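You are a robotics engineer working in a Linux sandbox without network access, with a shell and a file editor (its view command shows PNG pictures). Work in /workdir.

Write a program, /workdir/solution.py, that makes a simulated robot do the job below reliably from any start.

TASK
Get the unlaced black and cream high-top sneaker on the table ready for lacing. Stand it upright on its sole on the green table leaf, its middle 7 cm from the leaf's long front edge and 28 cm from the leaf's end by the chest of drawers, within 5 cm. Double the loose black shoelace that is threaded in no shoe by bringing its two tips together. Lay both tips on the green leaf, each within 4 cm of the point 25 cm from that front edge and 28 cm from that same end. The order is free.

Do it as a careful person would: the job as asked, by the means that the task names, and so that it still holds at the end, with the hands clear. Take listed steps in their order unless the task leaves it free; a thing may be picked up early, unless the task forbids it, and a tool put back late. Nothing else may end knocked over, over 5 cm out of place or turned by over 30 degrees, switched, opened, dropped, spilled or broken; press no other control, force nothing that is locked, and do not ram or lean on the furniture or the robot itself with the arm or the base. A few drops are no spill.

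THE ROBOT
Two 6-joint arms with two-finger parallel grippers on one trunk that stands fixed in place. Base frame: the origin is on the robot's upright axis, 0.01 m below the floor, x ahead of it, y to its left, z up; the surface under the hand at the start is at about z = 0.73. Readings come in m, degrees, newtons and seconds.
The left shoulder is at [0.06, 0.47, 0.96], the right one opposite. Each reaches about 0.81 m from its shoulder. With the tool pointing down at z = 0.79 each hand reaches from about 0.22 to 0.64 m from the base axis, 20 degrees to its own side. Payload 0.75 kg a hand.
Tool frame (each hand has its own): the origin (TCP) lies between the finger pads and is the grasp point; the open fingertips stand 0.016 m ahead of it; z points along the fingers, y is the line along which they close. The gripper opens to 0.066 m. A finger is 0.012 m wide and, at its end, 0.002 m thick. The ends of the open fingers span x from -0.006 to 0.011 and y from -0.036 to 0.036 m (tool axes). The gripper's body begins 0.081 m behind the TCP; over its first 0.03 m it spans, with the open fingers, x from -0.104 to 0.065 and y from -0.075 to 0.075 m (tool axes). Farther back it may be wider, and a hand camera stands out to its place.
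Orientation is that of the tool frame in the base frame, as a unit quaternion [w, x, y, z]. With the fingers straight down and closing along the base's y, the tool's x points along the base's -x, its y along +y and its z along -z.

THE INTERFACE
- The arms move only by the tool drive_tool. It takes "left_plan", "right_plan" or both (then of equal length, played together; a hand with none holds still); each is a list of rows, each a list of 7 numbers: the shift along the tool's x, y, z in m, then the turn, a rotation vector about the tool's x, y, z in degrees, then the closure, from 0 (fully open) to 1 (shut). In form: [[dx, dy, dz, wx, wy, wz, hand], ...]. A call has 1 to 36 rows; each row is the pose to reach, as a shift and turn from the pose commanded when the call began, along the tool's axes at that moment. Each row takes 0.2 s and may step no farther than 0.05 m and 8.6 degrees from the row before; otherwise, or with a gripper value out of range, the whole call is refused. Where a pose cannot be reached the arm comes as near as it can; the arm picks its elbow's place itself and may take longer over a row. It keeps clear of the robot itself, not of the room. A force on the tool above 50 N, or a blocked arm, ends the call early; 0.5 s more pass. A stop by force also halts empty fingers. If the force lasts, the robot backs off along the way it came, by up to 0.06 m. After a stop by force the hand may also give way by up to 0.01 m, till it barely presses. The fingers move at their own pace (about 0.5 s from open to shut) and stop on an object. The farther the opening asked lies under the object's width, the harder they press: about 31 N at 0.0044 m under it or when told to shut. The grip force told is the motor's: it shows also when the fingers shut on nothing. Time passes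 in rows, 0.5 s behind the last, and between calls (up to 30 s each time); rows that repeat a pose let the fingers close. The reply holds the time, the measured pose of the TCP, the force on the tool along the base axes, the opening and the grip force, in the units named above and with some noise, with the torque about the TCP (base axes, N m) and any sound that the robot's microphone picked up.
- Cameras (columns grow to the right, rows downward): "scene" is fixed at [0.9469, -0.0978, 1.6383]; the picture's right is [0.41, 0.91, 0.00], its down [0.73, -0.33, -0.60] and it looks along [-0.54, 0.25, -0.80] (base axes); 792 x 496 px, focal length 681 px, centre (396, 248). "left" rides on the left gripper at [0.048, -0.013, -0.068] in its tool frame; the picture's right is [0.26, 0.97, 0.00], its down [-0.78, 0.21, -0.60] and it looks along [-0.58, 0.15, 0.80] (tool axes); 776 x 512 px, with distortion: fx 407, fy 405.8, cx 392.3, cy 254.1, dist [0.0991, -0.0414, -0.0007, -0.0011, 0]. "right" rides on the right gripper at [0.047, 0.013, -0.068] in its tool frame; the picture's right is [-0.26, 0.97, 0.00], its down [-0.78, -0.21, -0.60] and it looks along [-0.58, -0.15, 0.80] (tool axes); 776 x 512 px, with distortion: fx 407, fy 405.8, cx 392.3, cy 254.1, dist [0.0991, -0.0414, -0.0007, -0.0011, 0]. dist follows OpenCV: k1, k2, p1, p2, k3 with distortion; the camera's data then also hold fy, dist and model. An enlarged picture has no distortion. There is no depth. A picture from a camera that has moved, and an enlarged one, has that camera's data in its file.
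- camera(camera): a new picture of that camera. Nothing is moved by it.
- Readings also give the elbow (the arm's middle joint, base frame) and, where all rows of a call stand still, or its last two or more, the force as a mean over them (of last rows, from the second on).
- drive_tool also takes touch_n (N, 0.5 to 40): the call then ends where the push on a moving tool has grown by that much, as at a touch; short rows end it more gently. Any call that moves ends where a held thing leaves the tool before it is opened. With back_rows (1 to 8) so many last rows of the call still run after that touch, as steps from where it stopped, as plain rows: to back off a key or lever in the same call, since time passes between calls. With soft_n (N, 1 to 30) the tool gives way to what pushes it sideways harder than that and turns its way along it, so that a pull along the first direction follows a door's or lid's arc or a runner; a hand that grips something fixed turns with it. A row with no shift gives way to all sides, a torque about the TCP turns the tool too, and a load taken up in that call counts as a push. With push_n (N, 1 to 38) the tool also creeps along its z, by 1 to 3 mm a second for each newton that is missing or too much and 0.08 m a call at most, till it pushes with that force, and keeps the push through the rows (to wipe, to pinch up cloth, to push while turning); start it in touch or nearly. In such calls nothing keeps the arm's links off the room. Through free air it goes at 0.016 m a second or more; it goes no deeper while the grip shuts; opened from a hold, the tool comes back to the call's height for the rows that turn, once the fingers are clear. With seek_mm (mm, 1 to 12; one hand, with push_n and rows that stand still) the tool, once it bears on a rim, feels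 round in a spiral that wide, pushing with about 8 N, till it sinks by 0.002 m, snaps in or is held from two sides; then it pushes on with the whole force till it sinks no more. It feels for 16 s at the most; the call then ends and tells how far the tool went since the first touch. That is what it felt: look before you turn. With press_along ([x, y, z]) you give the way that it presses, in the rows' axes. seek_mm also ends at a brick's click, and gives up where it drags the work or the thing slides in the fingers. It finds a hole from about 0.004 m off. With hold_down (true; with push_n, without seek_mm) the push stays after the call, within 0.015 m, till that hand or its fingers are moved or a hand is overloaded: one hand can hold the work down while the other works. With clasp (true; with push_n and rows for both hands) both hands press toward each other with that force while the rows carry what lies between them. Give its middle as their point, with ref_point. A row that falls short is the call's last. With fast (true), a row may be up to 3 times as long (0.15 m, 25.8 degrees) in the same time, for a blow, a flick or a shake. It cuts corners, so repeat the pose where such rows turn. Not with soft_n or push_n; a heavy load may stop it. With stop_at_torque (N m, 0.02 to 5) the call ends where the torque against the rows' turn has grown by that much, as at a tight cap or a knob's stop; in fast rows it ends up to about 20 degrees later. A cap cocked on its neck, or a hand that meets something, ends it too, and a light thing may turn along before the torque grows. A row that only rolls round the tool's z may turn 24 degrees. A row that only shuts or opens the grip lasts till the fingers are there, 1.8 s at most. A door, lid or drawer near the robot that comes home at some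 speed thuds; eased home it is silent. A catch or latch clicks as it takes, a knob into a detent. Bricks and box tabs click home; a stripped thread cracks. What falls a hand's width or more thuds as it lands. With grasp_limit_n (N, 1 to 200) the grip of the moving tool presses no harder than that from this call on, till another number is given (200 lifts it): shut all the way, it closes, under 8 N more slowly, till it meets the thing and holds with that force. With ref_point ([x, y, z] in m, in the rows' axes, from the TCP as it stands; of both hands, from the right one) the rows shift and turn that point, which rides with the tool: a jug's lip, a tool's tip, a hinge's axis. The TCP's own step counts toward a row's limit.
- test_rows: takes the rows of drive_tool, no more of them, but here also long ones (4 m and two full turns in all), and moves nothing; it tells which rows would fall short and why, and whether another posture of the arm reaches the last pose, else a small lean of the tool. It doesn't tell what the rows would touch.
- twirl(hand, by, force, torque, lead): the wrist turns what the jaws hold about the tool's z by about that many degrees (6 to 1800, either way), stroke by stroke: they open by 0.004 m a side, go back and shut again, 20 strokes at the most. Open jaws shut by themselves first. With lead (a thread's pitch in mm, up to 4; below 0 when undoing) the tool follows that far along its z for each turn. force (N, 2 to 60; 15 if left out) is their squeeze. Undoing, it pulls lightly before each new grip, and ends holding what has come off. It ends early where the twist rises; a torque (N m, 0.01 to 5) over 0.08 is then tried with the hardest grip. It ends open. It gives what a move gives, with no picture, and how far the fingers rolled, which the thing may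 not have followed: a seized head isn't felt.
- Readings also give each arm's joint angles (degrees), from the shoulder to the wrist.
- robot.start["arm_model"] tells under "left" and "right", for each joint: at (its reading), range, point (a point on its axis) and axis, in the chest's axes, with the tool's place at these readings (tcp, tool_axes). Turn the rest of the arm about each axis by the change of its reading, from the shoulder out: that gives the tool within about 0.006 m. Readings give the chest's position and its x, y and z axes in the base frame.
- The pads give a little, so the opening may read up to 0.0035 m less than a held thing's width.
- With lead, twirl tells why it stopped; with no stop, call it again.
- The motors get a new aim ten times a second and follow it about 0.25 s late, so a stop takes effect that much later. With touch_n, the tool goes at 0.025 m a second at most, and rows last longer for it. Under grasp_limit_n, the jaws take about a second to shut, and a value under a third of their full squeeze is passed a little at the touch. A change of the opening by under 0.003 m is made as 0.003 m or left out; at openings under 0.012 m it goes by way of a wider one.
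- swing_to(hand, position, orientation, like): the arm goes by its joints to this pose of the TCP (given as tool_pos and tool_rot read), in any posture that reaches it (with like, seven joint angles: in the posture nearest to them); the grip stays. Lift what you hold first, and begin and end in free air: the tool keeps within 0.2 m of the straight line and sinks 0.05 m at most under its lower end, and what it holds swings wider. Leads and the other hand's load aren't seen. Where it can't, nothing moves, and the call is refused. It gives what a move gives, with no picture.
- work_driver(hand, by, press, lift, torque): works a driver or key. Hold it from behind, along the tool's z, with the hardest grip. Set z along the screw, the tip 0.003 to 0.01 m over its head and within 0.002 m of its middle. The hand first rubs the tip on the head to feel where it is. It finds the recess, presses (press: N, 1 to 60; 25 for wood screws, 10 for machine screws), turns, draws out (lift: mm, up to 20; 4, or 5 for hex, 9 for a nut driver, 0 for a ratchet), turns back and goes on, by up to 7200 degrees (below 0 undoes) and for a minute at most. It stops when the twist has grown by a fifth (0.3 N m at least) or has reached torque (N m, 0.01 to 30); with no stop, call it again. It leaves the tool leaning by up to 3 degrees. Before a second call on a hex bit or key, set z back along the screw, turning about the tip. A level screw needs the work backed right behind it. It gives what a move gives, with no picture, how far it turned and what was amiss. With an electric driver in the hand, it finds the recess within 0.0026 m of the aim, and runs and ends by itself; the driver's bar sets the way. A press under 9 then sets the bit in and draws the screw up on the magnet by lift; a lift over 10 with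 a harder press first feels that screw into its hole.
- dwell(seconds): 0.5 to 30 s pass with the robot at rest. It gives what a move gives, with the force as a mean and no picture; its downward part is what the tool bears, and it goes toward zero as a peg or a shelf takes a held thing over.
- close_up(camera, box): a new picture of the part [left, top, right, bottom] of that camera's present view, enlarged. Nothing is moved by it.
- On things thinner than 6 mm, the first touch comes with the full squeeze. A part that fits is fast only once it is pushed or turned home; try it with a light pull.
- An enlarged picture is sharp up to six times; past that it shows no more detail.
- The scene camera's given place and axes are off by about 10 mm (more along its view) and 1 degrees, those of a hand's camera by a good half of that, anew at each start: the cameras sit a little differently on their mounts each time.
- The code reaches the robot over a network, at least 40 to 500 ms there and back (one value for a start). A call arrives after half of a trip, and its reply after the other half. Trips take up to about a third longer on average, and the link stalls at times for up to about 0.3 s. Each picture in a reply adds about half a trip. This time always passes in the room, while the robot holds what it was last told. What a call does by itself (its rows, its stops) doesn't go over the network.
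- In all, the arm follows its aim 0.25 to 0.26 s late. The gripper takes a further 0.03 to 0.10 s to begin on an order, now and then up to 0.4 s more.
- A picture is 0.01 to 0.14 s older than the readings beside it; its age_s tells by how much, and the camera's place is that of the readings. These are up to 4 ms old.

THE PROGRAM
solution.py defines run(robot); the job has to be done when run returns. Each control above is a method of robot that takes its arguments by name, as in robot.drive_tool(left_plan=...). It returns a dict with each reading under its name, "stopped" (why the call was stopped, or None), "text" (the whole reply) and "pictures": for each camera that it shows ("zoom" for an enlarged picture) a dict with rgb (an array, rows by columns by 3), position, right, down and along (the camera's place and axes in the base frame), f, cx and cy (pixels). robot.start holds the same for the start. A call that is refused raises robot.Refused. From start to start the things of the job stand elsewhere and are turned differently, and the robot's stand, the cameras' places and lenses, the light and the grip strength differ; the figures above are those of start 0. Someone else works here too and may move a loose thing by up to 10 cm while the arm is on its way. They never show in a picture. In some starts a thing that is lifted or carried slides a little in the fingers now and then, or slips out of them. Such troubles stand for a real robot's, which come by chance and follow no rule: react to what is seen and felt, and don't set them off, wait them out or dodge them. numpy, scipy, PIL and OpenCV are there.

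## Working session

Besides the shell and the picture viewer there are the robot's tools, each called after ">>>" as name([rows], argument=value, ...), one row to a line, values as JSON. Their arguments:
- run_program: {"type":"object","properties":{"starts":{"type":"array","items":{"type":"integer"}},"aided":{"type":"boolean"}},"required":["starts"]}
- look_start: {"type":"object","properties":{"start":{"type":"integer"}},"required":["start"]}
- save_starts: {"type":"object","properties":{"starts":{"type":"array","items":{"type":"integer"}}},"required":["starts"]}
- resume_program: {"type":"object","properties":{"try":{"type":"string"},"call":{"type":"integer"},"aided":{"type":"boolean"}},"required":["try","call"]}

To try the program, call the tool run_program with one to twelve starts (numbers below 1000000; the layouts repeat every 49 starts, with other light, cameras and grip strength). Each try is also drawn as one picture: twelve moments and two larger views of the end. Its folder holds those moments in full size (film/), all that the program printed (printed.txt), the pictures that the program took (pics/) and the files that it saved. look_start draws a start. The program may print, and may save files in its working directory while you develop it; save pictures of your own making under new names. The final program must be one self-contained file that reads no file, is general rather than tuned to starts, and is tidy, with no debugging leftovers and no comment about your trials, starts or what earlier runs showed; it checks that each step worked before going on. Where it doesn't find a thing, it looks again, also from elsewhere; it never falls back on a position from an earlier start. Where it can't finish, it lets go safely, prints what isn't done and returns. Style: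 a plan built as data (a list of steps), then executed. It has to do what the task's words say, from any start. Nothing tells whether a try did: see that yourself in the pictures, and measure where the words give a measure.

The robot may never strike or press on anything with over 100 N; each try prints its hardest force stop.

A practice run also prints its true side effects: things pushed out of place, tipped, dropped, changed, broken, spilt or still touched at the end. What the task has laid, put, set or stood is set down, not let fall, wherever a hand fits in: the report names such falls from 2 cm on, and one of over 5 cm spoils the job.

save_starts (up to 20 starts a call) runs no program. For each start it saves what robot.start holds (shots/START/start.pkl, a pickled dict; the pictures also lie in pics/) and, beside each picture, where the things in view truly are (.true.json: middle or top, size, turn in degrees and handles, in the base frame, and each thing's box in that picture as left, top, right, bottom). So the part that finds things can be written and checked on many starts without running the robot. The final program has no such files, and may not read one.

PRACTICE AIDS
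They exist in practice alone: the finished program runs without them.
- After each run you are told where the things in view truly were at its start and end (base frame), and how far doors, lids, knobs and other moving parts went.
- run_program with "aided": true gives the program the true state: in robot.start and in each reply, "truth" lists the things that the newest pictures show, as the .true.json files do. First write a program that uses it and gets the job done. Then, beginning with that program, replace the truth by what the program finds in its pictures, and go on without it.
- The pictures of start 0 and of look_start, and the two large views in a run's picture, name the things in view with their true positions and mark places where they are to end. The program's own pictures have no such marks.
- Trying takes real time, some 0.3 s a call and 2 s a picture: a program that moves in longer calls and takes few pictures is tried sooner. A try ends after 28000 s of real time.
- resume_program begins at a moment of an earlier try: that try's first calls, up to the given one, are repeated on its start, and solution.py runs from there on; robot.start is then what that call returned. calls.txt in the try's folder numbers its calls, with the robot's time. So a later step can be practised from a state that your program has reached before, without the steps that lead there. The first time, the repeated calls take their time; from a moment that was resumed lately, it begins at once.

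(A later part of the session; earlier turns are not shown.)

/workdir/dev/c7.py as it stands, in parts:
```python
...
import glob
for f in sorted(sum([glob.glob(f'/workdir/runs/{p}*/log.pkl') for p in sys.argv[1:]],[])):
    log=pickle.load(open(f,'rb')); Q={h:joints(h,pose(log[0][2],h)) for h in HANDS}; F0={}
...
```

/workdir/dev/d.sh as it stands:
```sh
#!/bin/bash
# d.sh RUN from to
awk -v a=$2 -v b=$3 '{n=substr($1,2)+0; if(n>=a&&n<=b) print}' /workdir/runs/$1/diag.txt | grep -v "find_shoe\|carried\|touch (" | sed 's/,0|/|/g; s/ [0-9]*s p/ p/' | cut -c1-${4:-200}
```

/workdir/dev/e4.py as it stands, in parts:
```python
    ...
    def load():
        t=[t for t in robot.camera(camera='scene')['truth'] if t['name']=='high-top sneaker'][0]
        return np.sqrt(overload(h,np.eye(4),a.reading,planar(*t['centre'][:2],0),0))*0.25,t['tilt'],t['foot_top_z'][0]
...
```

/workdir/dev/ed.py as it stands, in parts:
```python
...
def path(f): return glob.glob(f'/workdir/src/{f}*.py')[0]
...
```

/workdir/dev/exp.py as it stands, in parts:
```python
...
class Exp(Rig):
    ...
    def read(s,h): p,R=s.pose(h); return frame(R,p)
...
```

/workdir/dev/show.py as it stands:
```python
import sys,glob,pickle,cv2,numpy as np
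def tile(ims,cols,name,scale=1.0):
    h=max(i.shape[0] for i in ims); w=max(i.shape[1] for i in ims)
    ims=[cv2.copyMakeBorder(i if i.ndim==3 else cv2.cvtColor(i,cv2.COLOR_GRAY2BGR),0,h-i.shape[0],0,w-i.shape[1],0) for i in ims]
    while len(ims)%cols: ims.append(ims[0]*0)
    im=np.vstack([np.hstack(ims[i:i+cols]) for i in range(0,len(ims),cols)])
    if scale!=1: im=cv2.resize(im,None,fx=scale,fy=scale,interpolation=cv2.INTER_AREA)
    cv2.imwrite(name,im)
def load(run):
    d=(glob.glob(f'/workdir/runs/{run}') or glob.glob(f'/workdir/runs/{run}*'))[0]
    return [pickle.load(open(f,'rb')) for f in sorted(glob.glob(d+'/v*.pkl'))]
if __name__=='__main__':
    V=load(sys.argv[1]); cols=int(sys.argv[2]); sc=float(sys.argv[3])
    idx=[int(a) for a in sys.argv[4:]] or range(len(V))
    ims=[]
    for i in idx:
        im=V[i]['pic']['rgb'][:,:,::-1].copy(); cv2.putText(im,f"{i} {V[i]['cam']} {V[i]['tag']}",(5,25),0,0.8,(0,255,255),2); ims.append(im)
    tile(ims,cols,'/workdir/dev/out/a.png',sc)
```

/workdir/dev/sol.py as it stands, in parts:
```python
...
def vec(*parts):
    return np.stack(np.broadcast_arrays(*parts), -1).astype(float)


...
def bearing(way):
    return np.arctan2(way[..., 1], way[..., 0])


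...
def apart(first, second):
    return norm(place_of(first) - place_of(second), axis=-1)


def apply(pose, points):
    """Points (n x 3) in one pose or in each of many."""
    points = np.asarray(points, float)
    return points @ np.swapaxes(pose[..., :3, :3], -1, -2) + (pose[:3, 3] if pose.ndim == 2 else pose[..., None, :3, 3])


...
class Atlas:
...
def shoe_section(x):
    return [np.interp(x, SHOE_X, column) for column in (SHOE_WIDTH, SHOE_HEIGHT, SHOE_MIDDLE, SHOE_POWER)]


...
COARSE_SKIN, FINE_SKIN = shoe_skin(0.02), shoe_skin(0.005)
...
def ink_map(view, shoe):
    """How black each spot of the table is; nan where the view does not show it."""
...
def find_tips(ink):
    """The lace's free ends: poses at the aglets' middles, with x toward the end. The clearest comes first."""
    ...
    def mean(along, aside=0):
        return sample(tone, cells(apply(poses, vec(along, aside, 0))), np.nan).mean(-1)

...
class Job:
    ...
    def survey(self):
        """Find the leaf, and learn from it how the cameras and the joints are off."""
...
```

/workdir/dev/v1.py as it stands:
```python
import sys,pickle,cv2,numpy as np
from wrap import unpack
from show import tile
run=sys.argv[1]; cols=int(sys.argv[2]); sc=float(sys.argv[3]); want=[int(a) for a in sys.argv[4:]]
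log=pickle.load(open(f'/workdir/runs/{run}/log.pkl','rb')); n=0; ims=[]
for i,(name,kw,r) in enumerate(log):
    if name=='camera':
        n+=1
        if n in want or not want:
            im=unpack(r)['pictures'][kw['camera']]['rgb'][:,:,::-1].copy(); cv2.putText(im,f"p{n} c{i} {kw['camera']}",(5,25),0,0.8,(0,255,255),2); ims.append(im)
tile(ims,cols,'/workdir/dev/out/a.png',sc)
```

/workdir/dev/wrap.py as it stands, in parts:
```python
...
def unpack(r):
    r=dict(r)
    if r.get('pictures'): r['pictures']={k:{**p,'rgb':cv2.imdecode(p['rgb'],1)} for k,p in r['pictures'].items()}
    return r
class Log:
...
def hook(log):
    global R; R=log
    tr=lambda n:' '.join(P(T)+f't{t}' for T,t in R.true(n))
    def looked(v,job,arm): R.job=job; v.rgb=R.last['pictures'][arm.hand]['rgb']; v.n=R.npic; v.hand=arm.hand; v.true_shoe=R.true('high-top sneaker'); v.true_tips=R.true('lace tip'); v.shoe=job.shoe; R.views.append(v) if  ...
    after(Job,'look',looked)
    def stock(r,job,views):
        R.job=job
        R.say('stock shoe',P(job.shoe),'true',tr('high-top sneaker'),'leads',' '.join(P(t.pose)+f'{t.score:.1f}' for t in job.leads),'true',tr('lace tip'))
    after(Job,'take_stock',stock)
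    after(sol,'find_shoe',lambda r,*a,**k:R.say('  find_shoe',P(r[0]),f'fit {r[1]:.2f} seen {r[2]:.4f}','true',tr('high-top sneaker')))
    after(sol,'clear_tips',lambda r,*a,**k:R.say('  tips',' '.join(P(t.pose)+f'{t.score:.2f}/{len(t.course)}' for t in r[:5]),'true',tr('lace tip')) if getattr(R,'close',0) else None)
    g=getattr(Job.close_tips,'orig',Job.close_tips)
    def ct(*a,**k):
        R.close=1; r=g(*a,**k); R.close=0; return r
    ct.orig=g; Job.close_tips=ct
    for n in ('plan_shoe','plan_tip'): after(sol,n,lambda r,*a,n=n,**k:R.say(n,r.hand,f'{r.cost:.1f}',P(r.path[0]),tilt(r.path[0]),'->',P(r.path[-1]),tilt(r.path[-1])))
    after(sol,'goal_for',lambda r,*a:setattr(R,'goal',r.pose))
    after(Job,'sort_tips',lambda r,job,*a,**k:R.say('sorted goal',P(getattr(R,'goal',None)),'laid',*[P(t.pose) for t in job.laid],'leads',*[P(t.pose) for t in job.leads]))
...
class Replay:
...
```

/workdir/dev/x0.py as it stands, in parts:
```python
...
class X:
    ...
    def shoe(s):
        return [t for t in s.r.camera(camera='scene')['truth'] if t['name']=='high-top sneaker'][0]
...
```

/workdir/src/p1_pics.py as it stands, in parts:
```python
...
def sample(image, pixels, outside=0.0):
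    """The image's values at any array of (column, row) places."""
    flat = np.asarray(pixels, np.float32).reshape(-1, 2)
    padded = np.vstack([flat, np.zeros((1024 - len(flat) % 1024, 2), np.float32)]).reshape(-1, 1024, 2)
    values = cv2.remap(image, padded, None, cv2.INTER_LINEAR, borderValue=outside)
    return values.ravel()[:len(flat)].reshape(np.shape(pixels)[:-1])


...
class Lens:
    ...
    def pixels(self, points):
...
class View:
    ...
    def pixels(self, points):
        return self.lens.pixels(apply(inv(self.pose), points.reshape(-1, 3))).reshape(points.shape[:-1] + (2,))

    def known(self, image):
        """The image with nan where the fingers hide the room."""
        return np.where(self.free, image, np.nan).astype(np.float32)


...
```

```bash
cd /workdir/dev; export OMP_NUM_THREADS=1; cat > c18.py <<'E'
import pickle,glob,numpy as np
nt=0
for f in sorted(glob.glob('/workdir/runs/0[2-9]*/log.pkl')):
    L=pickle.load(open(f,'rb')); nt+=1
    for i,(n,kw,r) in enumerate(L):
        if r.get('stopped') and 'held thing' in r['stopped']:
            h='left' if 'left_plan' in kw else 'right'
            ops=[round(x[2][h+'_opening']*1000,1) for x in L[max(i-6,0):i] if h+'_opening' in x[2]]
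            j=i
            while j>0 and L[j][1].get(h+'_plan',[[0]*7])[0][6]==1: j-=1
            print(f.split('/')[3],i,ops,'held',round(r['time_s']-L[j+1][2]['time_s'],1),'s', 'moved',(np.linalg.norm(np.array(r[h+'_tool_pos'])-L[j+1][2][h+'_tool_pos'])*1000).round(), 'up',round(1000*(r[h+'_tool_pos'][2]-L[j+1][2][h+'_tool_pos'][2])))
print(nt)
E
python3 c18.py; ls ../runs | cut -c1-3 | uniq -c | tail -22 | tr '\n' ' '
```

```text
021_start41 35 [25.6, 20.6, 20.5, 20.5, 20.5, 19.5] held 12.5 s moved 156.0 up 29
028_start22 30 [49.9, 49.9, 49.6, 49.6, 28.8, 22.4] held 5.9 s moved 38.0 up 37
028_start27 60 [23.1, 22.3, 22.2, 22.2, 22.1, 22.1] held 13.9 s moved 93.0 up 40
031_start4900 115 [1.6, 1.6, 1.6, 1.6, 1.6, 1.6] held 16.3 s moved 242.0 up 5
031_start58821 45 [15.0, 15.3, 15.0, 15.0, 15.0, 14.6] held 20.7 s moved 255.0 up -26
040_start37 82 [19.9, 19.9, 19.9, 19.9, 19.9, 20.7] held 12.9 s moved 35.0 up 34
040_start83570 125 [49.7, 49.7, 49.7, 22.6, 22.1, 16.6] held 4.2 s moved 37.0 up 37
040_start93471 176 [1.6, 1.6, 1.6, 1.6, 1.6, 1.6] held 17.3 s moved 73.0 up 9
113
      1 019       4 020      12 021       1 022       8 023       1 024      12 025      12 026       1 027      12 028      12 029      12 030      12 031       1 032       1 033       1 034       1 035       1 036       1 037       1 038       1 039      12 040 
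```

```bash
cd /workdir/dev; ./d.sh 040_start93471 150 400 190 | grep -v plan_tip
```

```text
[159 p19] grip left 0.0014 (173,279,15|-118) [-14.  17.  12.]
[176 p19] drive SETBACK the left hand was stopped: stopped in row 1 (left hand): the held thin
[176 p19] touch_down SETBACK the left hand was stopped: stopped in row 1 (left hand): the held thin
[176 p19] PRINT lay the other tip beside it: the left hand was stopped: stopped in row 1 (left hand): the held thing left the 
[188 p23] stock shoe (156,274|69) true (157,275,79|69)t1 leads (257,297|-54)0.9 true (259,298,2|-52)t4 (240,275,2|56)t9
[216 p31] stock shoe (156,273|69) true (157,275,79|69)t1 leads (239,276|56)2.3 (293,363|98)0.5 true (259,298,2|-52)t4 (240,275,2|56)t9
[216 p31] PRINT lay the other tip beside it: no further lace tip is to be seen within reach
[216 p31] plan_shoe right 0.5 (113,155,124|158) 8 -> (84,155,124|179) 8
[230 p33] grip right 0.02 (114,156,124|155) [-2. -4.  5.]
[230 p33]    peek pinch (159,272,81|69)t2 o20.0
[268 p37] stock shoe (73,299|94) true (76,296,78|95)t1 leads (257,296|-30)1.2 (168,304|29)0.7 (294,366|-99)0.2 true (258,297,2|-30)t4 (171,305,2|28)t7
[271 p38]   tips (256,298|-30)0.97/28 (167,306|26)0.58/10 true (258,297,2|-30)t4 (171,305,2|28)t7
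[282 p38] grip left 0.0017 (177,306,13|-169) [-11.  15.  13.]
[306 p39]   tips (249,271|47)0.83/20 (256,296|-30)0.56/43 (223,309|62)0.40/18 (141,350|-133)0.25/10 true (258,297,2|-30)t4 (252,272,2|48)t5
[306 p39] sorted goal (254,272|24) laid (249,271|47) (256,296|-30) leads (223,309|62) (141,350|-133) (294,366|-99)
[315 p43] stock shoe (147,275|64) true (150,274,78|64)t1 leads (257,296|-33)1.3 true (258,297,2|-30)t4 (252,272,2|48)t5
[315 p43] plan_shoe right 4.0 (91,163,124|-26) 8 -> (73,155,124|-3) 8
[328 p45] grip right 0.0217 (95,163,123|-26) [-4. -8.  7.]
[328 p45]    peek pinch (146,276,80|64)t3 o21.7
[366 p49] stock shoe (74,284|85) true (77,284,77|87)t1 leads (250,270|50)2.6 true (258,297,2|-30)t4 (253,272,2|52)t7
[368 p50]   tips (250,271|52)0.83/25 (255,297|-29)0.59/42 (304,200|86)0.30/5 true (258,297,2|-30)t4 (253,272,2|52)t7
[368 p50] sorted goal (254,272|24) laid (250,271|52) (255,297|-29) leads (304,200|86) (250,270|50)
[370 p50] PRINT Done.
[371 p51] END shoe (77,284,77|87)t1 tips (258,297,2|-30) (253,272,2|52) real 1341 cpu 70
```

```bash
cd /workdir/dev; export OMP_NUM_THREADS=1; cat > w4.py <<'E'
import sys,io,glob,re,os
from wrap import *
from multiprocessing import Pool
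os.chdir('/tmp')
def one(run_):
    o=io.StringIO(); log=Log(Replay(run_),out=o); hook(log)
    try: Job(log).survey()
    except Exception as e: return run_,repr(e)
    def parse(t):
        l=[x for x in t.splitlines() if 'find_shoe' in x][0]; s=[x for x in t.splitlines() if 'stock' in x][0]
        a=[np.array(list(map(float,m))) for m in re.findall(r'\((-?\d+),(-?\d+),-?\d+\|(-?\d+)\)',l)]
        le,tr=s.split('leads')[1].split('true')
        f=lambda x:[np.array(list(map(float,m))) for m in re.findall(r'\((-?\d+),(-?\d+),-?\d+\|-?\d+\)',x)]
        hits=sum(any(norm(p-q)<25 for p in f(le)) for q in f(tr))
        return float(re.search(r'fit (\S+)',l)[1]),norm((a[0]-a[1])[:2]),hits,len(f(le))-hits
    return run_,parse(open(f'/workdir/runs/{run_}/diag.txt').read()),parse(o.getvalue())
rs=[f.split('/')[3] for p in sys.argv[1:] for f in sorted(glob.glob(f'/workdir/runs/{p}*/log.pkl'))]
res=Pool(2).map(one,rs)
for r in res:
    if len(r)==2 or r[2][0]<0.72 or r[2][1]>9 or r[1][2]!=r[2][2]: print(r[0],*[np.array(x) for x in r[1:]])
A=np.array([r[1:] for r in res if len(r)==3]); print(len(A),A.mean(0),A.min(0),A.max(0))
E
time python3 w4.py 030 031 040
```

```text
030_start1030 [0.68 1.   2.   0.  ] [0.67 1.   2.   0.  ]
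040_start93471 [0.75 2.   2.   0.  ] [0.69 3.   2.   0.  ]
36 [[0.801 3.137 1.972 0.167]
 [0.793 3.183 1.972 0.167]] [[0.68 1.   1.   0.  ]
 [0.67 1.   1.   0.  ]] [[0.89  7.071 2.    1.   ]
 [0.89  6.325 2.    2.   ]]
real	1m45.458s
user	2m43.893s
sys	0m14.762s
```

```bash
cd /workdir/dev; ./d.sh 040_start93471 95 160 190; ./d.sh 040_start93471 268 282 190 | grep plan_tip; awk '$1>=270 && $1<=304' ../runs/040_start93471/moves.txt; python3 v1.py 040_start93471 3 0.55 17 18 19 37 38 39
```

```text
[108 p16] stock shoe (86,279|85) true (89,278,79|86)t1 leads (259,477|-37)1.2 true (261,475,2|-34)t4 (167,276,2|58)t3
[108 p16] plan_tip left 0.4 (260,476,16|143) 0 -> (251,288,16|130) 0
[112 p17]   tips (259,477|-35)0.77/34 true (261,475,2|-34)t4 (167,276,2|58)t3
[112 p17] plan_tip left 0.5 (260,477,16|145) 0 -> (251,288,16|128) 0
[122 p17] grip left 0.0018 (265,482,17|146) [-7. 10. 11.]
[146 p18]   tips (251,292|-50)0.89/34 (165,277|57)0.78/7 true (254,291,2|-49)t4 (167,276,2|58)t3
[146 p18] sorted goal (250,289|-52) laid (251,292|-50) leads (165,277|57)
[146 p18] plan_tip left 7.9 (171,283,15|-119) 33 -> (239,277,16|-144) 0
[149 p19]   tips (164,274|58)0.71/8 true (254,291,2|-49)t4 (167,276,2|58)t3
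[149 p19] plan_tip left 8.7 (170,281,15|-118) 33 -> (239,277,16|-127) 0
[159 p19] grip left 0.0014 (173,279,15|-118) [-14.  17.  12.]
[268 p37] plan_tip left 3.7 (177,306,15|-166) 32 -> (258,274,16|-150) 6
[271 p38] plan_tip left 3.5 (176,307,15|-169) 32 -> (255,274,16|-156) 6
270 l err [ 5. -3. -6.] F 30 z 112 elb 42 o66.0 travel
273 l err [-0.  1. -0.] F 9 z 74 elb 48 o30.0 travel
274 l err [-1.  1.  1.] F 26 z 41 elb 47 o30.0 reach
275 l err [-1. -0. -1.] F 23 z 28 elb 47 o30.0 touch_down
276 l err [1. 0. 0.] F 26 z 20 elb 46 o30.0 touch_down
277 l err [ 2. -1.  3.] F 4 z 18 elb 46 o30.0 touch_down
278 l err [ 1. -0.  0.] F 19 z 13 elb 46 o30.0 touch_down
279 l err [ 1. -1.  5.] F 28 z 13 elb 46 o30.3 touch_down
280 l err [ 1. -1.  5.] F 34 z 13 elb 46 o31.0 touch_down
283 l err [ -3.   1. -10.] F 9 z 21 elb 46 o1.7 carry
284 l err [ 0.  1. -0.] F 14 z 31 elb 45 o1.7 carry
285 l err [-3.  1. -1.] F 31 z 32 elb 48 o1.7 convey
286 l err [-1.  1. -0.] F 9 z 33 elb 47 o1.7 convey
287 l err [-0. -0.  0.] F 10 z 33 elb 47 o1.7 convey
288 l err [-0. -0. -0.] F 31 z 33 elb 48 o1.7 convey
289 l err [1. 1. 2.] F 8 z 36 elb 47 o1.7 convey
290 l err [-0. -1.  1.] F 8 z 34 elb 47 o1.7 convey
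291 l err [ 1. -1.  1.] F 7 z 34 elb 47 o1.7 convey
292 l err [-1.  1. -1.] F 6 z 33 elb 47 o1.7 convey
293 l err [-1.  0. -0.] F 7 z 33 elb 46 o1.7 convey
294 l err [1. 0. 2.] F 18 z 35 elb 45 o1.7 convey
295 l err [-2. -0. -3.] F 26 z 31 elb 45 o1.7 convey
296 l err [ 1.  0. -1.] F 23 z 33 elb 44 o1.7 convey
297 l err [ 2. -1.  3.] F 10 z 25 elb 44 o1.7 touch_down
298 l err [ 2. -2.  4.] F 32 z 23 elb 43 o1.7 touch_down
299 l err [ 3. -1.  3.] F 21 z 21 elb 44 o1.7 touch_down
300 l err [ 2. -0.  4.] F 22 z 20 elb 44 o1.7 touch_down
303 l err [-2. -0. -5.] F 10 z 61 elb 44 o11.7 withdraw
```

View /workdir/dev/out/a.png

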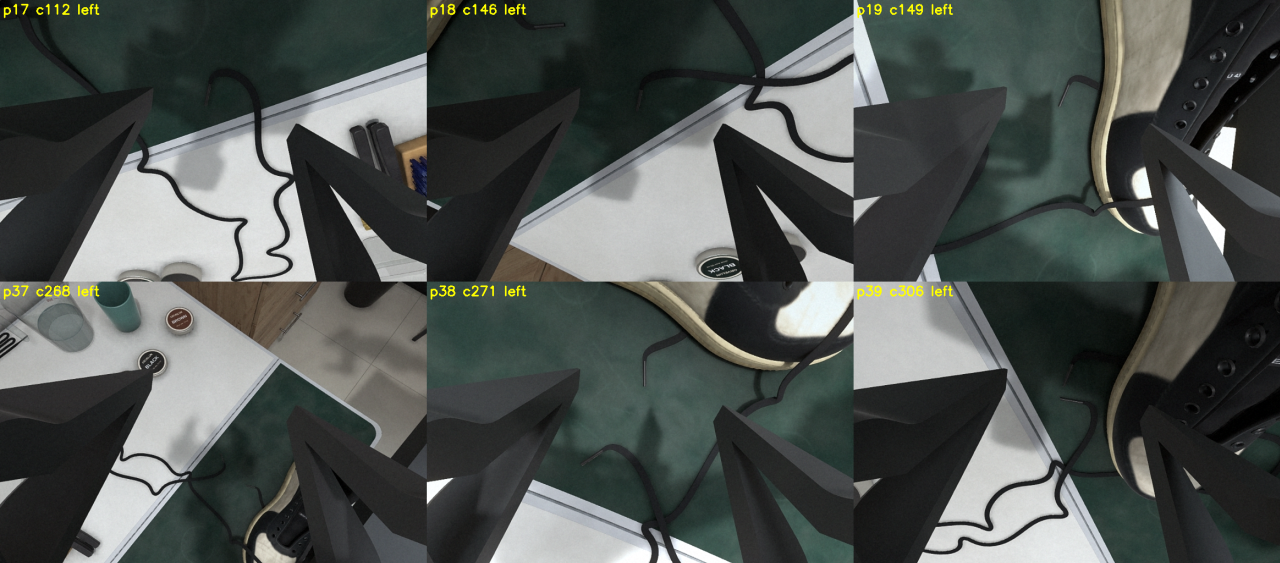

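```bash
cd /workdir/dev; python3 - <<'E'
import pickle,glob,numpy as np
seen={}
for f in sorted(glob.glob('/workdir/runs/0[2-9]*/log.pkl')):
    L=pickle.load(open(f,'rb')); s=int(f.split('start')[1].split('/')[0]); th={}
    for n,kw,r in L[:16]:
        for t in r.get('truth') or []: th.setdefault(t['name'],t)
    if 'shoelace' in th and 'table front leaf' in th:
        seen.setdefault(s%49,{})[s]=(round(1000*(th['shoelace']['centre'][2]-th['table front leaf']['top'][2])),th['shoelace'].get('size'))
for k in sorted(seen):
    if max(v[0] for v in seen[k].values())>2: print(k,seen[k])
print(len(seen), th['shoelace'])
E
python3 v1.py 040_start93471 3 0.55 1 3 9 13 47 51
```

```text
17 {11042: (26, None)}
27 {27: (11, None)}
28 {28: (9, None), 93471: (9, None)}
40 {40: (8, None)}
49 {'name': 'shoelace', 'centre': [0.619, 0.122, 0.724], 'corners': [[0.814, 0.2, 0.724], [0.388, 0.298, 0.724], [0.372, -0.2, 0.724], [0.611, -0.037, 0.724]], 'top_z': 0.724}
```

View /workdir/dev/out/a.png

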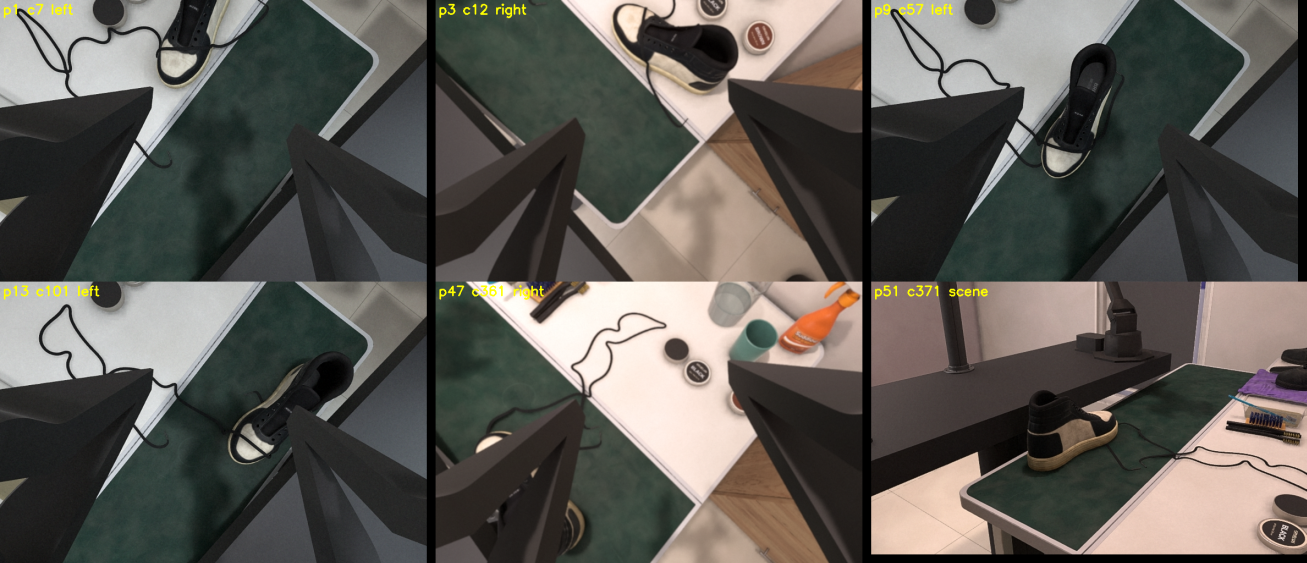

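```bash
cd /workdir/dev; ls -d ../runs/*start{17,11042,27,28,40} | tr '\n' ' '; python3 - <<'E'
import cv2,glob,numpy as np,pickle
from wrap import unpack
rows=[]
for s in (11042,27,28,40):
    f=sorted(glob.glob(f'/workdir/runs/0[2-9]*start{s}/log.pkl'))[-1]; L=pickle.load(open(f,'rb'))
    P=[unpack(r)['pictures'][kw['camera']]['rgb'] for n,kw,r in L if n=='camera']
    ims=[unpack(L[0][2])['pictures']['scene']['rgb'],P[0],P[-1]]
    rows.append(np.hstack([cv2.resize(i,(480,305),interpolation=cv2.INTER_AREA) for i in ims]))
cv2.imwrite('out/a.png',np.vstack(rows)[...,::-1])
E
```

```text
../runs/006_start27 ../runs/007_start17 ../runs/007_start28 ../runs/007_start40 ../runs/011_start28 ../runs/014_start28 ../runs/015_start28 ../runs/016_start28 ../runs/017_start28 ../runs/018_start28 ../runs/020_start28 ../runs/021_start28 ../runs/023_start28 ../runs/025_start17 ../runs/028_start27 ../runs/029_start40 ../runs/030_start11042 ../runs/040_start27 
```

View /workdir/dev/out/a.png

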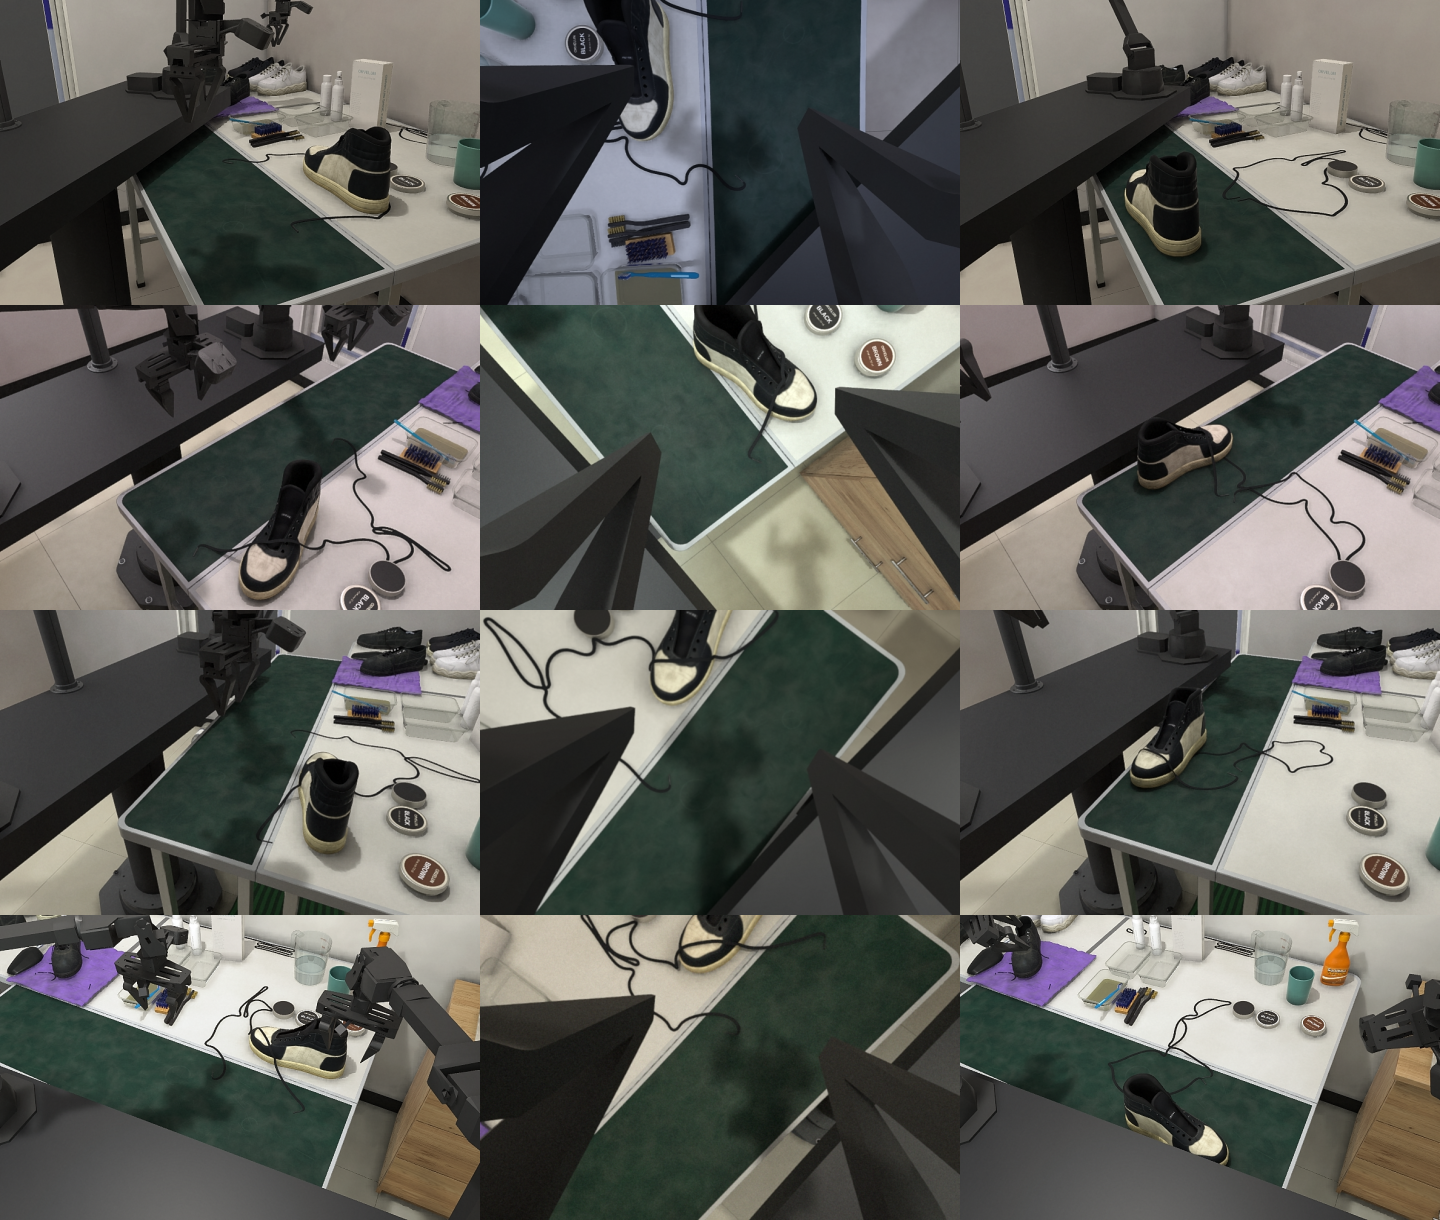

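```bash
cd /workdir; cat src/p3_lace.py
```

```text
# ---------------------------------------------------------------- the lace

CELL = 0.001
STRIDE = 0.006
AREA = np.array([[0.009, -0.04], [0.56, 0.84]])
AREA_POINTS = vec(*np.meshgrid(*[np.arange(*span, CELL) for span in AREA.T], indexing="ij"), 0.0015)
Tip = namedtuple("Tip", "pose score course")


def cells(points):
    return ((points[..., :2] - AREA[0]) / CELL)[..., ::-1]


def from_above(view, image):
    """An image laid out on the table's cells."""
    sigma = max(0.3, 0.4 * view.lens.focal[0] * CELL / view.pose[2, 3])
    return sample(blur(image, sigma), view.pixels(AREA_POINTS))


def without_seam(view, ink):
    """Along the seam behind the leaf, only the ink that is darker than the seam itself."""
    darkness = cv2.morphologyEx(np.log(from_above(view, view.light) + 0.1), cv2.MORPH_BLACKHAT, np.ones((13, 13), np.uint8))
    band = abs(AREA_POINTS[..., 0] - 0.3045) < 0.005
    seam = np.minimum(median_filter((darkness * (band & np.isfinite(ink))).max(0), 201), 0.6)
    return np.where(band, np.minimum(ink, np.maximum(darkness - 1.15 * seam, 0) / 0.3), ink)


def ink_map(view, shoe):
    """How black each spot of the table is; nan where the view does not show it."""
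    shown = view.free.astype(np.float32)
    if shoe is not None:
        points = FINE_SKIN.points
        for part in (points[:, 0] < -0.02, abs(points[:, 0] - 0.01) < 0.05, points[:, 0] > 0.04):
            outline = view.pixels(apply(shoe, points[part] * [1.06, 1.2, 1.05])).clip(-5000, 5000)
            cv2.fillConvexPoly(shown, cv2.convexHull(outline.astype(np.int32)), 0)
    near = norm(AREA_POINTS - place_of(view.pose), axis=-1) < 1.8 * view.pose[2, 3]
    ink = np.where(near & (sample(shown, view.pixels(AREA_POINTS)) > 0.99), from_above(view, view.black), np.nan)
    ground = cv2.morphologyEx(blur(np.nan_to_num(ink), 1), cv2.MORPH_OPEN, np.ones((13, 13), np.uint8))
    ground = np.minimum(blur(ground, 2), 0.5)
    return without_seam(view, (ink - ground) / (1 - ground))


def arc(centre, radius, half_angle, count, middle=0.0):
    angles = middle + np.linspace(-half_angle, half_angle, count)
    return vec(centre + radius * np.cos(angles), radius * np.sin(angles), 0)


# Around an aglet (x toward its free end): the aglet itself, the bare table beside its free half, and where the lace goes on.
CORE = vec(np.linspace(-0.009, 0.0095, 9), 0, 0)
HALO = np.vstack([arc(0.009, 0.0055, np.pi / 2, 9), arc(0.009, 0.009, 0.5, 5),
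                  vec(*grid([-0.001, 0.002, 0.005], [-0.0055, 0.0055]), 0)])
TAIL = arc(-0.011, 0.012, 1.6, 15, np.pi)
ACROSS = vec(*grid(np.linspace(-0.005, 0.007, 7), np.linspace(-0.006, 0.006, 13)), 0)


def strands(ink):
    """The ink that belongs to long, narrow lines on the table."""
    dark = ((ink > 0.5) & (AREA_POINTS[..., 1] > 0)).astype(np.uint8)
    blobs = cv2.morphologyEx(dark, cv2.MORPH_OPEN, cv2.getStructuringElement(cv2.MORPH_ELLIPSE, (17, 17)))
    _, labels, stats, _ = cv2.connectedComponentsWithStats(dark & ~cv2.dilate(blobs, np.ones((25, 25), np.uint8)))
    long = (stats[:, cv2.CC_STAT_AREA] > 100) & (np.arange(len(stats)) > 0)
    return np.where(long[labels], ink, 0 * ink)


def aglet_score(ink, lace, poses):
    core, halo, tail = [sample(image, cells(apply(poses, part)), np.nan) for image, part in ((ink, CORE), (ink, HALO), (lace, TAIL))]
    line = (core.mean(-1) + np.sort(core, -1)[..., :2].mean(-1)) / 2
    goes_on = np.nan_to_num(tail, nan=0.3).max(-1)
    return np.nan_to_num(np.minimum(line, goes_on) - halo.max(-1) - 0.2 * halo.mean(-1), nan=-1)


def follow(ink, aglet):
    """The lace's course from an aglet's free end on, stride by stride, as far as it shows as a narrow line."""
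    course, heading = list(apply(aglet, vec(0.012 - STRIDE * np.arange(5), 0, 0))), yaw_of(aglet) + np.pi
    bends = rad(np.arange(-50, 51, 10))
    while len(course) < 50:
        steps = planar(*course[-1][:2], heading + bends)
        line, left, right = sample(ink, cells(apply(steps, vec(STRIDE, [0, 0.009, -0.009], 0))), np.nan).T
        scores = np.nan_to_num(line - 0.7 * np.fmin(left, right) - 0.1 * bends ** 2)
        if scores.max() < 0.25:
            break
        course.append(apply(steps[scores.argmax()], [STRIDE, 0, 0]))
        heading += bends[scores.argmax()]
    return np.array(course)


def peaks(score, poses, least):
    """The poses on the table, polished, at which a score has its highest peaks."""
    scores, found = score(poses), []
    while len(scores) and scores.max() > least and len(found) < 10:
        seed = poses[scores.argmax()]
        found.append(planar(*polish(lambda p: -score(planar(*p)), np.r_[seed[:2, 3], yaw_of(seed)], np.array([0.001, 0.001, 0.06]))))
        scores[apart(poses, seed) < 0.007] = 0
    return found


def find_tips(ink):
    """The lace's free ends: poses at the aglets' middles, with x toward the end. The clearest comes first."""
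    score, smooth = partial(aglet_score, ink, strands(ink)), blur(ink, 1.2)
    spots = AREA_POINTS[(ink > 0.25) & (AREA_POINTS[..., 1] > -0.012)]
    ring = arc(0, 0.008, np.pi * 15 / 16, 16)
    around = sample(ink, cells(spots[:, None] + ring), 1.0)
    ends = around.mean(1) < 0.3
    spots, inward = spots[ends], np.clip(around[ends] - 0.2, 0, 1) @ ring
    yaws = bearing(-inward)[:, None] + rad([-16, -8, 0, 8, 16])
    poses = (planar(spots[:, :1], spots[:, 1:2], yaws) @ planar(-0.009, 0, 0)).reshape(-1, 4, 4)
    tips = []
    for fit in peaks(score, poses[poses[:, 1, 3] > -0.005], 0.12):
        width = np.nansum(sample(ink, cells(apply(fit, ACROSS)), np.nan)) / 7 * CELL
        tips.append(Tip(fit, float(score(fit) - 400 * max(width - 0.0038, 0)), follow(smooth, fit)))

    def part_of(tip, other):
        """The same aglet once more, or the ribbon where it narrows into that."""
        again = tip.score < other.score and norm(tip.course[1:4, None] - other.course[:6], axis=-1).min(1).mean() < 0.004
        return again or norm(tip.course[0] - other.course[4]) < 0.008 and abs(wrap(yaw_of(tip.pose) - yaw_of(other.pose))) < 1

    def genuine(tip):
        """No part of the things behind the leaf or of another tip."""
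        return tip.score > 0.12 and distance_to(LOW_THINGS, tip.course[:1]) > 0 and not any(part_of(tip, other) for other in tips)

    return sorted(filter(genuine, tips), key=lambda tip: -tip.score)


def glint_score(tone, poses):
    """How much lighter a bar of an aglet's size is, in each of its thirds, than what lies beside and beyond it."""
    def mean(along, aside=0):
        return sample(tone, cells(apply(poses, vec(along, aside, 0))), np.nan).mean(-1)

    thirds = np.linspace(-0.009, 0.009, 12).reshape(3, 4)
    core, left, right = np.array([[mean(third, aside) for third in thirds] for aside in (0, 0.0028, -0.0028)])
    ridge = (core - np.maximum(left, right)).min(0)
    ends = np.minimum(core[0] - mean([-0.016, -0.014]), core[2] - mean([0.014, 0.016]))
    return np.nan_to_num(0.7 * np.minimum(ridge, ends) + 0.15 * (ridge + ends))


def find_glints(view, ink):
    """Aglets on the leaf, told from close by through their metal sheen, also where they touch the lace."""
    def inked(pose, points):
        return sample(smooth, cells(apply(pose, points))).mean()

    tone = from_above(view, np.log(view.light + 0.1) - 0.42 * view.green)
    smooth, spots = blur(np.nan_to_num(ink), 1.2), AREA_POINTS[(ink > 0.15) & (tone - blur(tone, 3) > 0.05)]
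    tone[np.isnan(ink) | (abs(AREA_POINTS[..., 0] - 0.15) > 0.141) | (AREA_POINTS[..., 1] < 0.004)] = np.nan
    poses = planar(spots[:, :1], spots[:, 1:2], rad(np.arange(0, 180, 8))).reshape(-1, 4, 4)
    fits = [max(fit, fit @ planar(0, 0, np.pi), key=lambda pose: inked(pose, CORE / 2 - [0.018, 0, 0]))
            for fit in peaks(partial(glint_score, tone), poses, 0.19) if inked(fit, CORE) > 0.35]
    return [Tip(fit, float(glint_score(tone, fit)), follow(smooth, fit)) for fit in fits]


def clear_tips(view, ink):
    """The tips that a close view shows beyond doubt."""
    tips = [tip for tip in find_tips(ink) if tip.score > 0.25]
    for glint in find_glints(view, ink):
        if all(norm(tip.course[:5] - place_of(glint.pose), axis=1).min() > 0.005 for tip in tips):
            tips.append(glint)
    return tips


def still_black(ink, tip):
    """Whether lace lies about where a tip should be."""
    poses = tip.pose @ planar(*grid(*[np.linspace(-0.008, 0.008, 9)] * 2, rad(np.arange(-40, 41, 10))))
    return np.nan_to_num(sample(ink, cells(apply(poses, CORE)), np.nan).mean(-1)).max() > 0.5


def moved_to(tip, spot):
    """A tip as it comes to rest when drawn to a spot: the end keeps its bend, and the lace behind it lines up with the pull."""
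    def behind(way):
        last = min(int(way / STRIDE), len(tip.course) - 1)
        return tip.course[last] + (way - last * STRIDE) * unit(tip.course[last] - tip.course[last - 4])

    here, there = place_of(tip.pose), np.r_[spot, 0]
    by = bearing(there - behind(max(0.07, norm(there - here)))) - bearing(here - behind(0.07))
    pose = planar(*spot, yaw_of(tip.pose) + by)
    return Tip(pose, tip.score, apply(pose @ inv(tip.pose), tip.course[:13]))


def off_goal(tip):
    """How far an aglet lies from the goal: its middle or its outer half, whichever is farther."""
    return norm(tip.course[1:3, :2] - TIP_GOAL, axis=1).max()


def goal_for(tip, laid):
    """How a tip is to lie: just to its own side of the goal, or close beside the other tip without touching its lace."""
    if not laid:
        return moved_to(tip, TIP_GOAL + [0, 0.009 * np.sign(tip.pose[1, 3] - TIP_GOAL[1])])

    def cost(goal):
        gap = norm(goal.course[:, None] - laid[0].course, axis=-1).min()
        return (off_goal(goal) / 0.017) ** 4 + (apart(goal.pose, laid[0].pose) / 0.017) ** 4 + (max(0.014 - gap, 0) / 0.004) ** 2

    return min((moved_to(tip, TIP_GOAL + shift) for shift in vec(*grid(*[np.linspace(-0.02, 0.02, 11)] * 2))), key=cost)
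```

```bash
cd /workdir/dev; export OMP_NUM_THREADS=1; mkdir -p sv; cat > w5.py <<'E'
# cache survey views of all logs
import sys,io,glob,os
from wrap import *
from multiprocessing import Pool
os.chdir('/tmp')
def one(run_):
    if os.path.exists(f'/workdir/dev/sv/{run_}.pkl'): return
    try:
        log=Log(Replay(run_),out=io.StringIO()); hook(log); g=[]; o=Job.take_stock
        def ts(s,v): g.extend(v); o(s,v)
        Job.take_stock=ts; job=Job(log)
        try: job.survey()
        finally: Job.take_stock=o
        tips=[find_tips(ink_map(v,job.shoe)) for v in g]
        for v in g:
            for k in ('light','green','yellow','bright','black'): setattr(v,k,getattr(v,k).astype(np.float16))
        pickle.dump(dict(views=g,shoe=job.shoe,leaf=job.atlas.leaf,leads=job.leads,tips=tips,lace=job.lace>0),open(f'/workdir/dev/sv/{run_}.pkl','wb'))
    except Exception as e: print(run_,repr(e)[:60])
rs=[f.split('/')[3] for p in sys.argv[1:] for f in sorted(glob.glob(f'/workdir/runs/{p}*/log.pkl'))]
Pool(2).map(one,rs)
E
time python3 w5.py 025 026 028 029 030 031 040; ls sv | wc -l; du -sh sv; df -h /workdir | tail -1
```

```text
84
1.5G	sv
/dev/vda        252G  9.2G   73G  12% /
real	4m23.837s
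user	7m49.009s
sys	0m21.478s
```

```bash
cd /workdir/dev; export OMP_NUM_THREADS=1; cat > w6.py <<'E'
import glob
from wrap import *
def load(f):
    D=pickle.load(open(f,'rb'))
    for v in D['views']:
        for k in ('light','green','yellow','bright','black'): setattr(v,k,getattr(v,k).astype(np.float32))
    return D
def band(v,shoe,side):
    x=np.arange(-0.12,0.131,0.001); z=np.arange(-0.01,0.05,0.001)[::-1]
    w,h,m,p=shoe_section(x)
    pts=vec(x[None],(m+side*w)[None],z[:,None])
    return sample(v.known(v.light),v.pixels(apply(shoe,pts.reshape(-1,3))).reshape(len(z),len(x),2),np.nan)
if __name__=='__main__':
    rows=[]
    for f in sorted(glob.glob('sv/*.pkl')):
        D=load(f); shoe=D['shoe']; out=[]
        for k,ts in enumerate(D['tips']):
            for t in ts:
                if not any(apart(t.pose,l.pose)<0.04 for l in D['leads'][:2]): continue
                c=apply(inv(shoe),t.course); d=norm(c[-1]-SOLE_,axis=1).min() if (SOLE_:=FINE_SKIN.points*[1,1,0]) is not None else 0
                if d<0.05: out.append(f'v{k}({c[-1,0]*1000:.0f},{c[-1,1]*1000:.0f})d{d*1000:.0f}h{np.degrees(bearing(c[-1]-c[-4])):.0f}n{len(c)}')
        s=int(f.split('start')[1][:-4])
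        if out or s%49 in (27,28,40): print(f[3:6],s,s%49,*out)
        if s%49 in (27,28,40,17):
            side=np.sign(-shoe[0,1])
            rows.append(np.hstack([np.pad(np.nan_to_num(band(v,shoe,side),nan=0.5),2) for v in D['views']]))
    cv2.imwrite('out/a.png',np.clip(np.vstack(rows)*60,0,255))
E
python3 w6.py
```

```text
025 17 17 v0(-149,38)d20h-124n32 v1(-149,38)d20h-127n32 v1(-151,35)d20h-127n28 v2(-159,15)d19h-112n36 v3(-159,15)d18h-111n36
025 2 2 v2(-100,62)d23h-170n42 v3(-79,73)d32h-148n33
025 21 21 v0(-172,-50)d45h107n5 v1(-178,-39)d44h124n7 v2(-126,-45)d11h-1n5
025 47 47 v0(158,-58)d38h-133n50 v1(157,-58)d37h-135n50 v2(164,-41)d32h-127n46 v2(-140,43)d18h-112n42
025 7 7 v0(10,-63)d21h123n33 v0(10,-64)d21h125n28 v1(7,-64)d22h131n33 v2(9,-63)d20h124n33
025 9 9 v1(-135,-47)d18h98n28 v2(-137,-43)d15h98n33
026 0 0 v1(158,-61)d41h85n50 v3(157,-57)d37h87n50
026 11 11 v0(-140,51)d25h-115n42 v1(-137,54)d26h-110n41 v2(40,101)d47h164n5
026 13 13 v1(-174,1)d31h-35n13 v2(-158,-16)d17h-52n17 v3(-161,-12)d19h-51n16
026 14 14 v0(84,-73)d20h66n36 v0(84,-73)d20h62n41 v1(84,-73)d20h61n41 v2(83,-76)d22h65n36 v3(84,-74)d21h66n41 v3(88,-74)d21h53n37
026 45 45 v3(-146,46)d24h12n5
026 5 5 v0(-117,67)d31h-167n50 v0(-142,57)d31h-157n50 v1(-117,68)d31h-165n50
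026 6 6 v2(94,-71)d19h150n21 v2(94,-71)d19h148n16 v3(100,-71)d21h127n20
026 8 8 v0(-157,18)d17h-89n22 v1(-156,22)d18h-86n21 v2(-158,36)d25h-83n14 v2(-159,34)d26h-89n19 v3(-157,42)d29h-77n13
026 9 9 v1(-139,-45)d18h109n33 v2(-138,-45)d17h100n33
028 15 15 v1(9,68)d18h-4n11 v2(15,69)d18h-2n17 v3(17,70)d18h3n17
028 16 16 v0(44,-87)d36h48n41 v1(72,-74)d20h24n46
028 19 19 v0(-157,-22)d19h-84n36 v0(-157,-22)d19h-83n32 v1(-159,-20)d19h-88n36 v3(-166,18)d26h-61n29
028 20 20 v1(181,-14)d38h145n5 v3(165,-6)d22h154n7
028 22 22 v0(-151,31)d17h-100n49 v0(-149,34)d17h-93n44 v1(-150,33)d18h-99n44
028 23 23 v3(-166,-62)d48h11n18
028 25 25 v0(-125,50)d17h-80n8 v1(-121,55)d20h-35n7 v2(-119,54)d19h-38n7
028 26 26 v0(-137,-49)d20h116n48 v1(-140,-47)d20h124n49 v2(-136,-47)d18h119n48
028 27 27 v0(80,-75)d22h101n19 v0(79,-74)d20h101n15 v1(80,-76)d22h100n19 v2(87,-76)d23h90n19 v2(90,-73)d20h82n15
028 29 29 v0(-159,-2)d16h-53n49 v1(-159,-2)d16h-52n49 v1(161,34)d29h-123n47 v1(160,31)d26h-122n43 v2(-168,13)d26h-57n46 v2(170,47)d44h-127n40
029 16 16 v0(41,-85)d35h55n41 v1(70,-74)d20h24n46
029 30 30 v2(166,18)d27h-138n7
029 34 34 v2(-165,-41)d34h-35n16 v2(-164,-43)d35h-41n12
029 37 37 v1(42,-72)d22h-6n5 v2(-127,-53)d19h143n46 v2(39,-70)d21h2n5 v3(-128,-53)d19h147n46
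029 39 39 v0(152,-30)d16h77n30 v1(151,-34)d17h81n34 v1(151,-33)d17h80n30 v2(146,-45)d21h106n32 v2(149,-42)d21h91n29 v3(149,-41)d20h93n33 v3(149,-41)d20h88n29
029 40 40 v0(25,70)d18h-45n26 v0(28,71)d18h-36n31 v2(29,73)d19h-41n31 v3(31,72)d18h-47n31
029 42 42 v0(-107,-88)d47h-40n50 v0(27,75)d22h-78n17 v1(-110,-88)d47h-43n50 v2(27,70)d17h-75n18 v3(28,71)d18h-72n18
029 43 43 v0(129,-57)d19h53n16 v1(124,-61)d20h63n15 v2(123,-61)d20h64n15 v3(130,-57)d19h52n16
029 44 44 v0(-148,45)d25h-79n19 v1(-151,39)d22h-94n20 v2(-147,39)d20h-85n20 v2(-149,36)d19h-93n15 v3(-146,39)d19h-88n20
029 46 46 v1(150,29)d17h121n25 v2(165,13)d24h124n22 v2(164,16)d25h118n18 v3(163,17)d24h119n22 v3(128,-57)d18h-169n7
030 10006 10 v0(-62,-56)d16h-171n39 v1(-68,-57)d16h-170n40 v2(-72,-57)d15h-172n41
030 1030 1 v3(-109,65)d26h-145n45
030 11042 17 v0(-137,48)d21h-103n25 v1(-149,38)d20h-126n32 v1(-148,39)d20h-124n27 v2(-156,26)d19h-130n34 v2(-157,24)d19h-128n30 v3(-159,15)d18h-114n36 v3(-159,12)d18h-109n32
030 2011 2 v0(25,101)d49h-166n14 v2(-88,67)d26h-153n40
030 3013 24 v1(-184,23)d44h-73n24 v3(-170,4)d27h-57n24
030 37 37 v1(45,-72)d21h-5n5 v2(-124,-54)d19h146n45 v3(-123,-54)d18h143n45
030 4053 35 v0(-6,95)d48h-169n50 v1(-6,95)d47h-167n50 v3(-5,97)d49h-174n50
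030 5045 47 v1(158,-58)d39h-131n50 v1(-135,49)d21h-91n36 v2(165,-41)d33h-120n46 v2(-140,42)d18h-111n42
030 6026 48 v0(-123,52)d18h-137n40 v1(-119,55)d20h-133n39 v2(27,93)d40h-79n11 v3(24,88)d35h-95n12 v3(25,88)d35h-91n7
030 9023 7 v0(9,-62)d20h125n33 v0(6,-63)d21h128n28 v1(10,-62)d20h124n28 v2(8,-63)d21h129n33 v3(8,-63)d21h124n33
031 14706 6 v1(96,-71)d19h133n20 v2(100,-69)d19h128n20 v3(100,-70)d20h126n20
031 19608 8 v0(-157,24)d19h-86n21 v0(-155,26)d18h-82n16 v1(-157,23)d18h-88n21 v2(-157,40)d28h-82n18 v3(-158,41)d29h-81n13
031 24509 9 v0(-140,-43)d17h109n28 v1(-140,-44)d17h107n33 v2(-139,-42)d16h102n33
031 39213 13 v2(-160,6)d17h-16n12 v3(-161,7)d18h-21n12
031 44114 14 v0(85,-73)d19h62n37 v0(85,-73)d20h61n41 v1(84,-73)d20h65n41 v2(87,-74)d21h57n37
031 4900 0 v0(153,-75)d48h91n48 v1(157,-62)d41h87n50 v3(157,-60)d39h88n50
031 49015 15 v0(11,68)d18h-3n16 v0(13,70)d19h2n12 v1(11,69)d19h0n16 v3(10,68)d18h-3n16 v3(10,69)d19h2n11
031 53918 18 v1(-119,58)d23h-125n29 v2(-107,70)d31h-120n26 v3(-120,52)d18h-136n30
031 58821 21 v2(-171,-45)d41h128n5 v3(-173,-43)d41h133n6
031 9805 5 v0(-117,67)d31h-164n50 v0(-142,57)d31h-154n50 v1(-115,68)d31h-164n50
040 27 27 v0(80,-74)d20h101n19 v0(78,-73)d19h105n15 v1(80,-74)d21h97n19 v2(88,-76)d23h89n19 v2(88,-74)d21h91n15
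040 37 37 v1(64,-98)d44h21n6 v1(53,-71)d18h-2n6 v2(-128,-52)d19h146n46 v3(-123,-55)d19h144n45
040 4900 0 v0(153,-75)d48h95n48 v1(157,-64)d42h85n50 v3(158,-60)d39h84n50
040 58821 21 v0(-126,-44)d10h-1n5 v2(-168,-45)d38h120n5 v3(-173,-42)d41h133n6
040 63768 19 v0(-157,-19)d18h-88n36 v0(-157,-22)d18h-82n31 v1(-160,-15)d19h-90n35
040 73669 22 v0(-152,28)d16h-98n45 v1(-150,34)d18h-94n44 v1(-152,30)d17h-101n49 v3(-148,42)d23h-91n42
040 83570 25 v2(-121,55)d20h-34n7 v2(-120,46)d12h-80n5 v3(-119,55)d20h-32n7
040 88520 26 v0(-141,-46)d20h119n49 v1(-140,-47)d20h119n49 v2(-138,-46)d18h124n44
040 93471 28 v1(5,68)d19h-48n30 v2(8,68)d19h-42n30 v3(8,69)d19h-38n30
040 98421 29 v0(-159,-2)d16h-51n49 v1(-160,-1)d17h-55n49 v1(160,31)d26h-122n48 v2(-168,13)d26h-56n46[ WARN:0@3.251] global loadsave.cpp:1063 imwrite_ Unsupported depth image for selected encoder is fallbacked to CV_8U.
```

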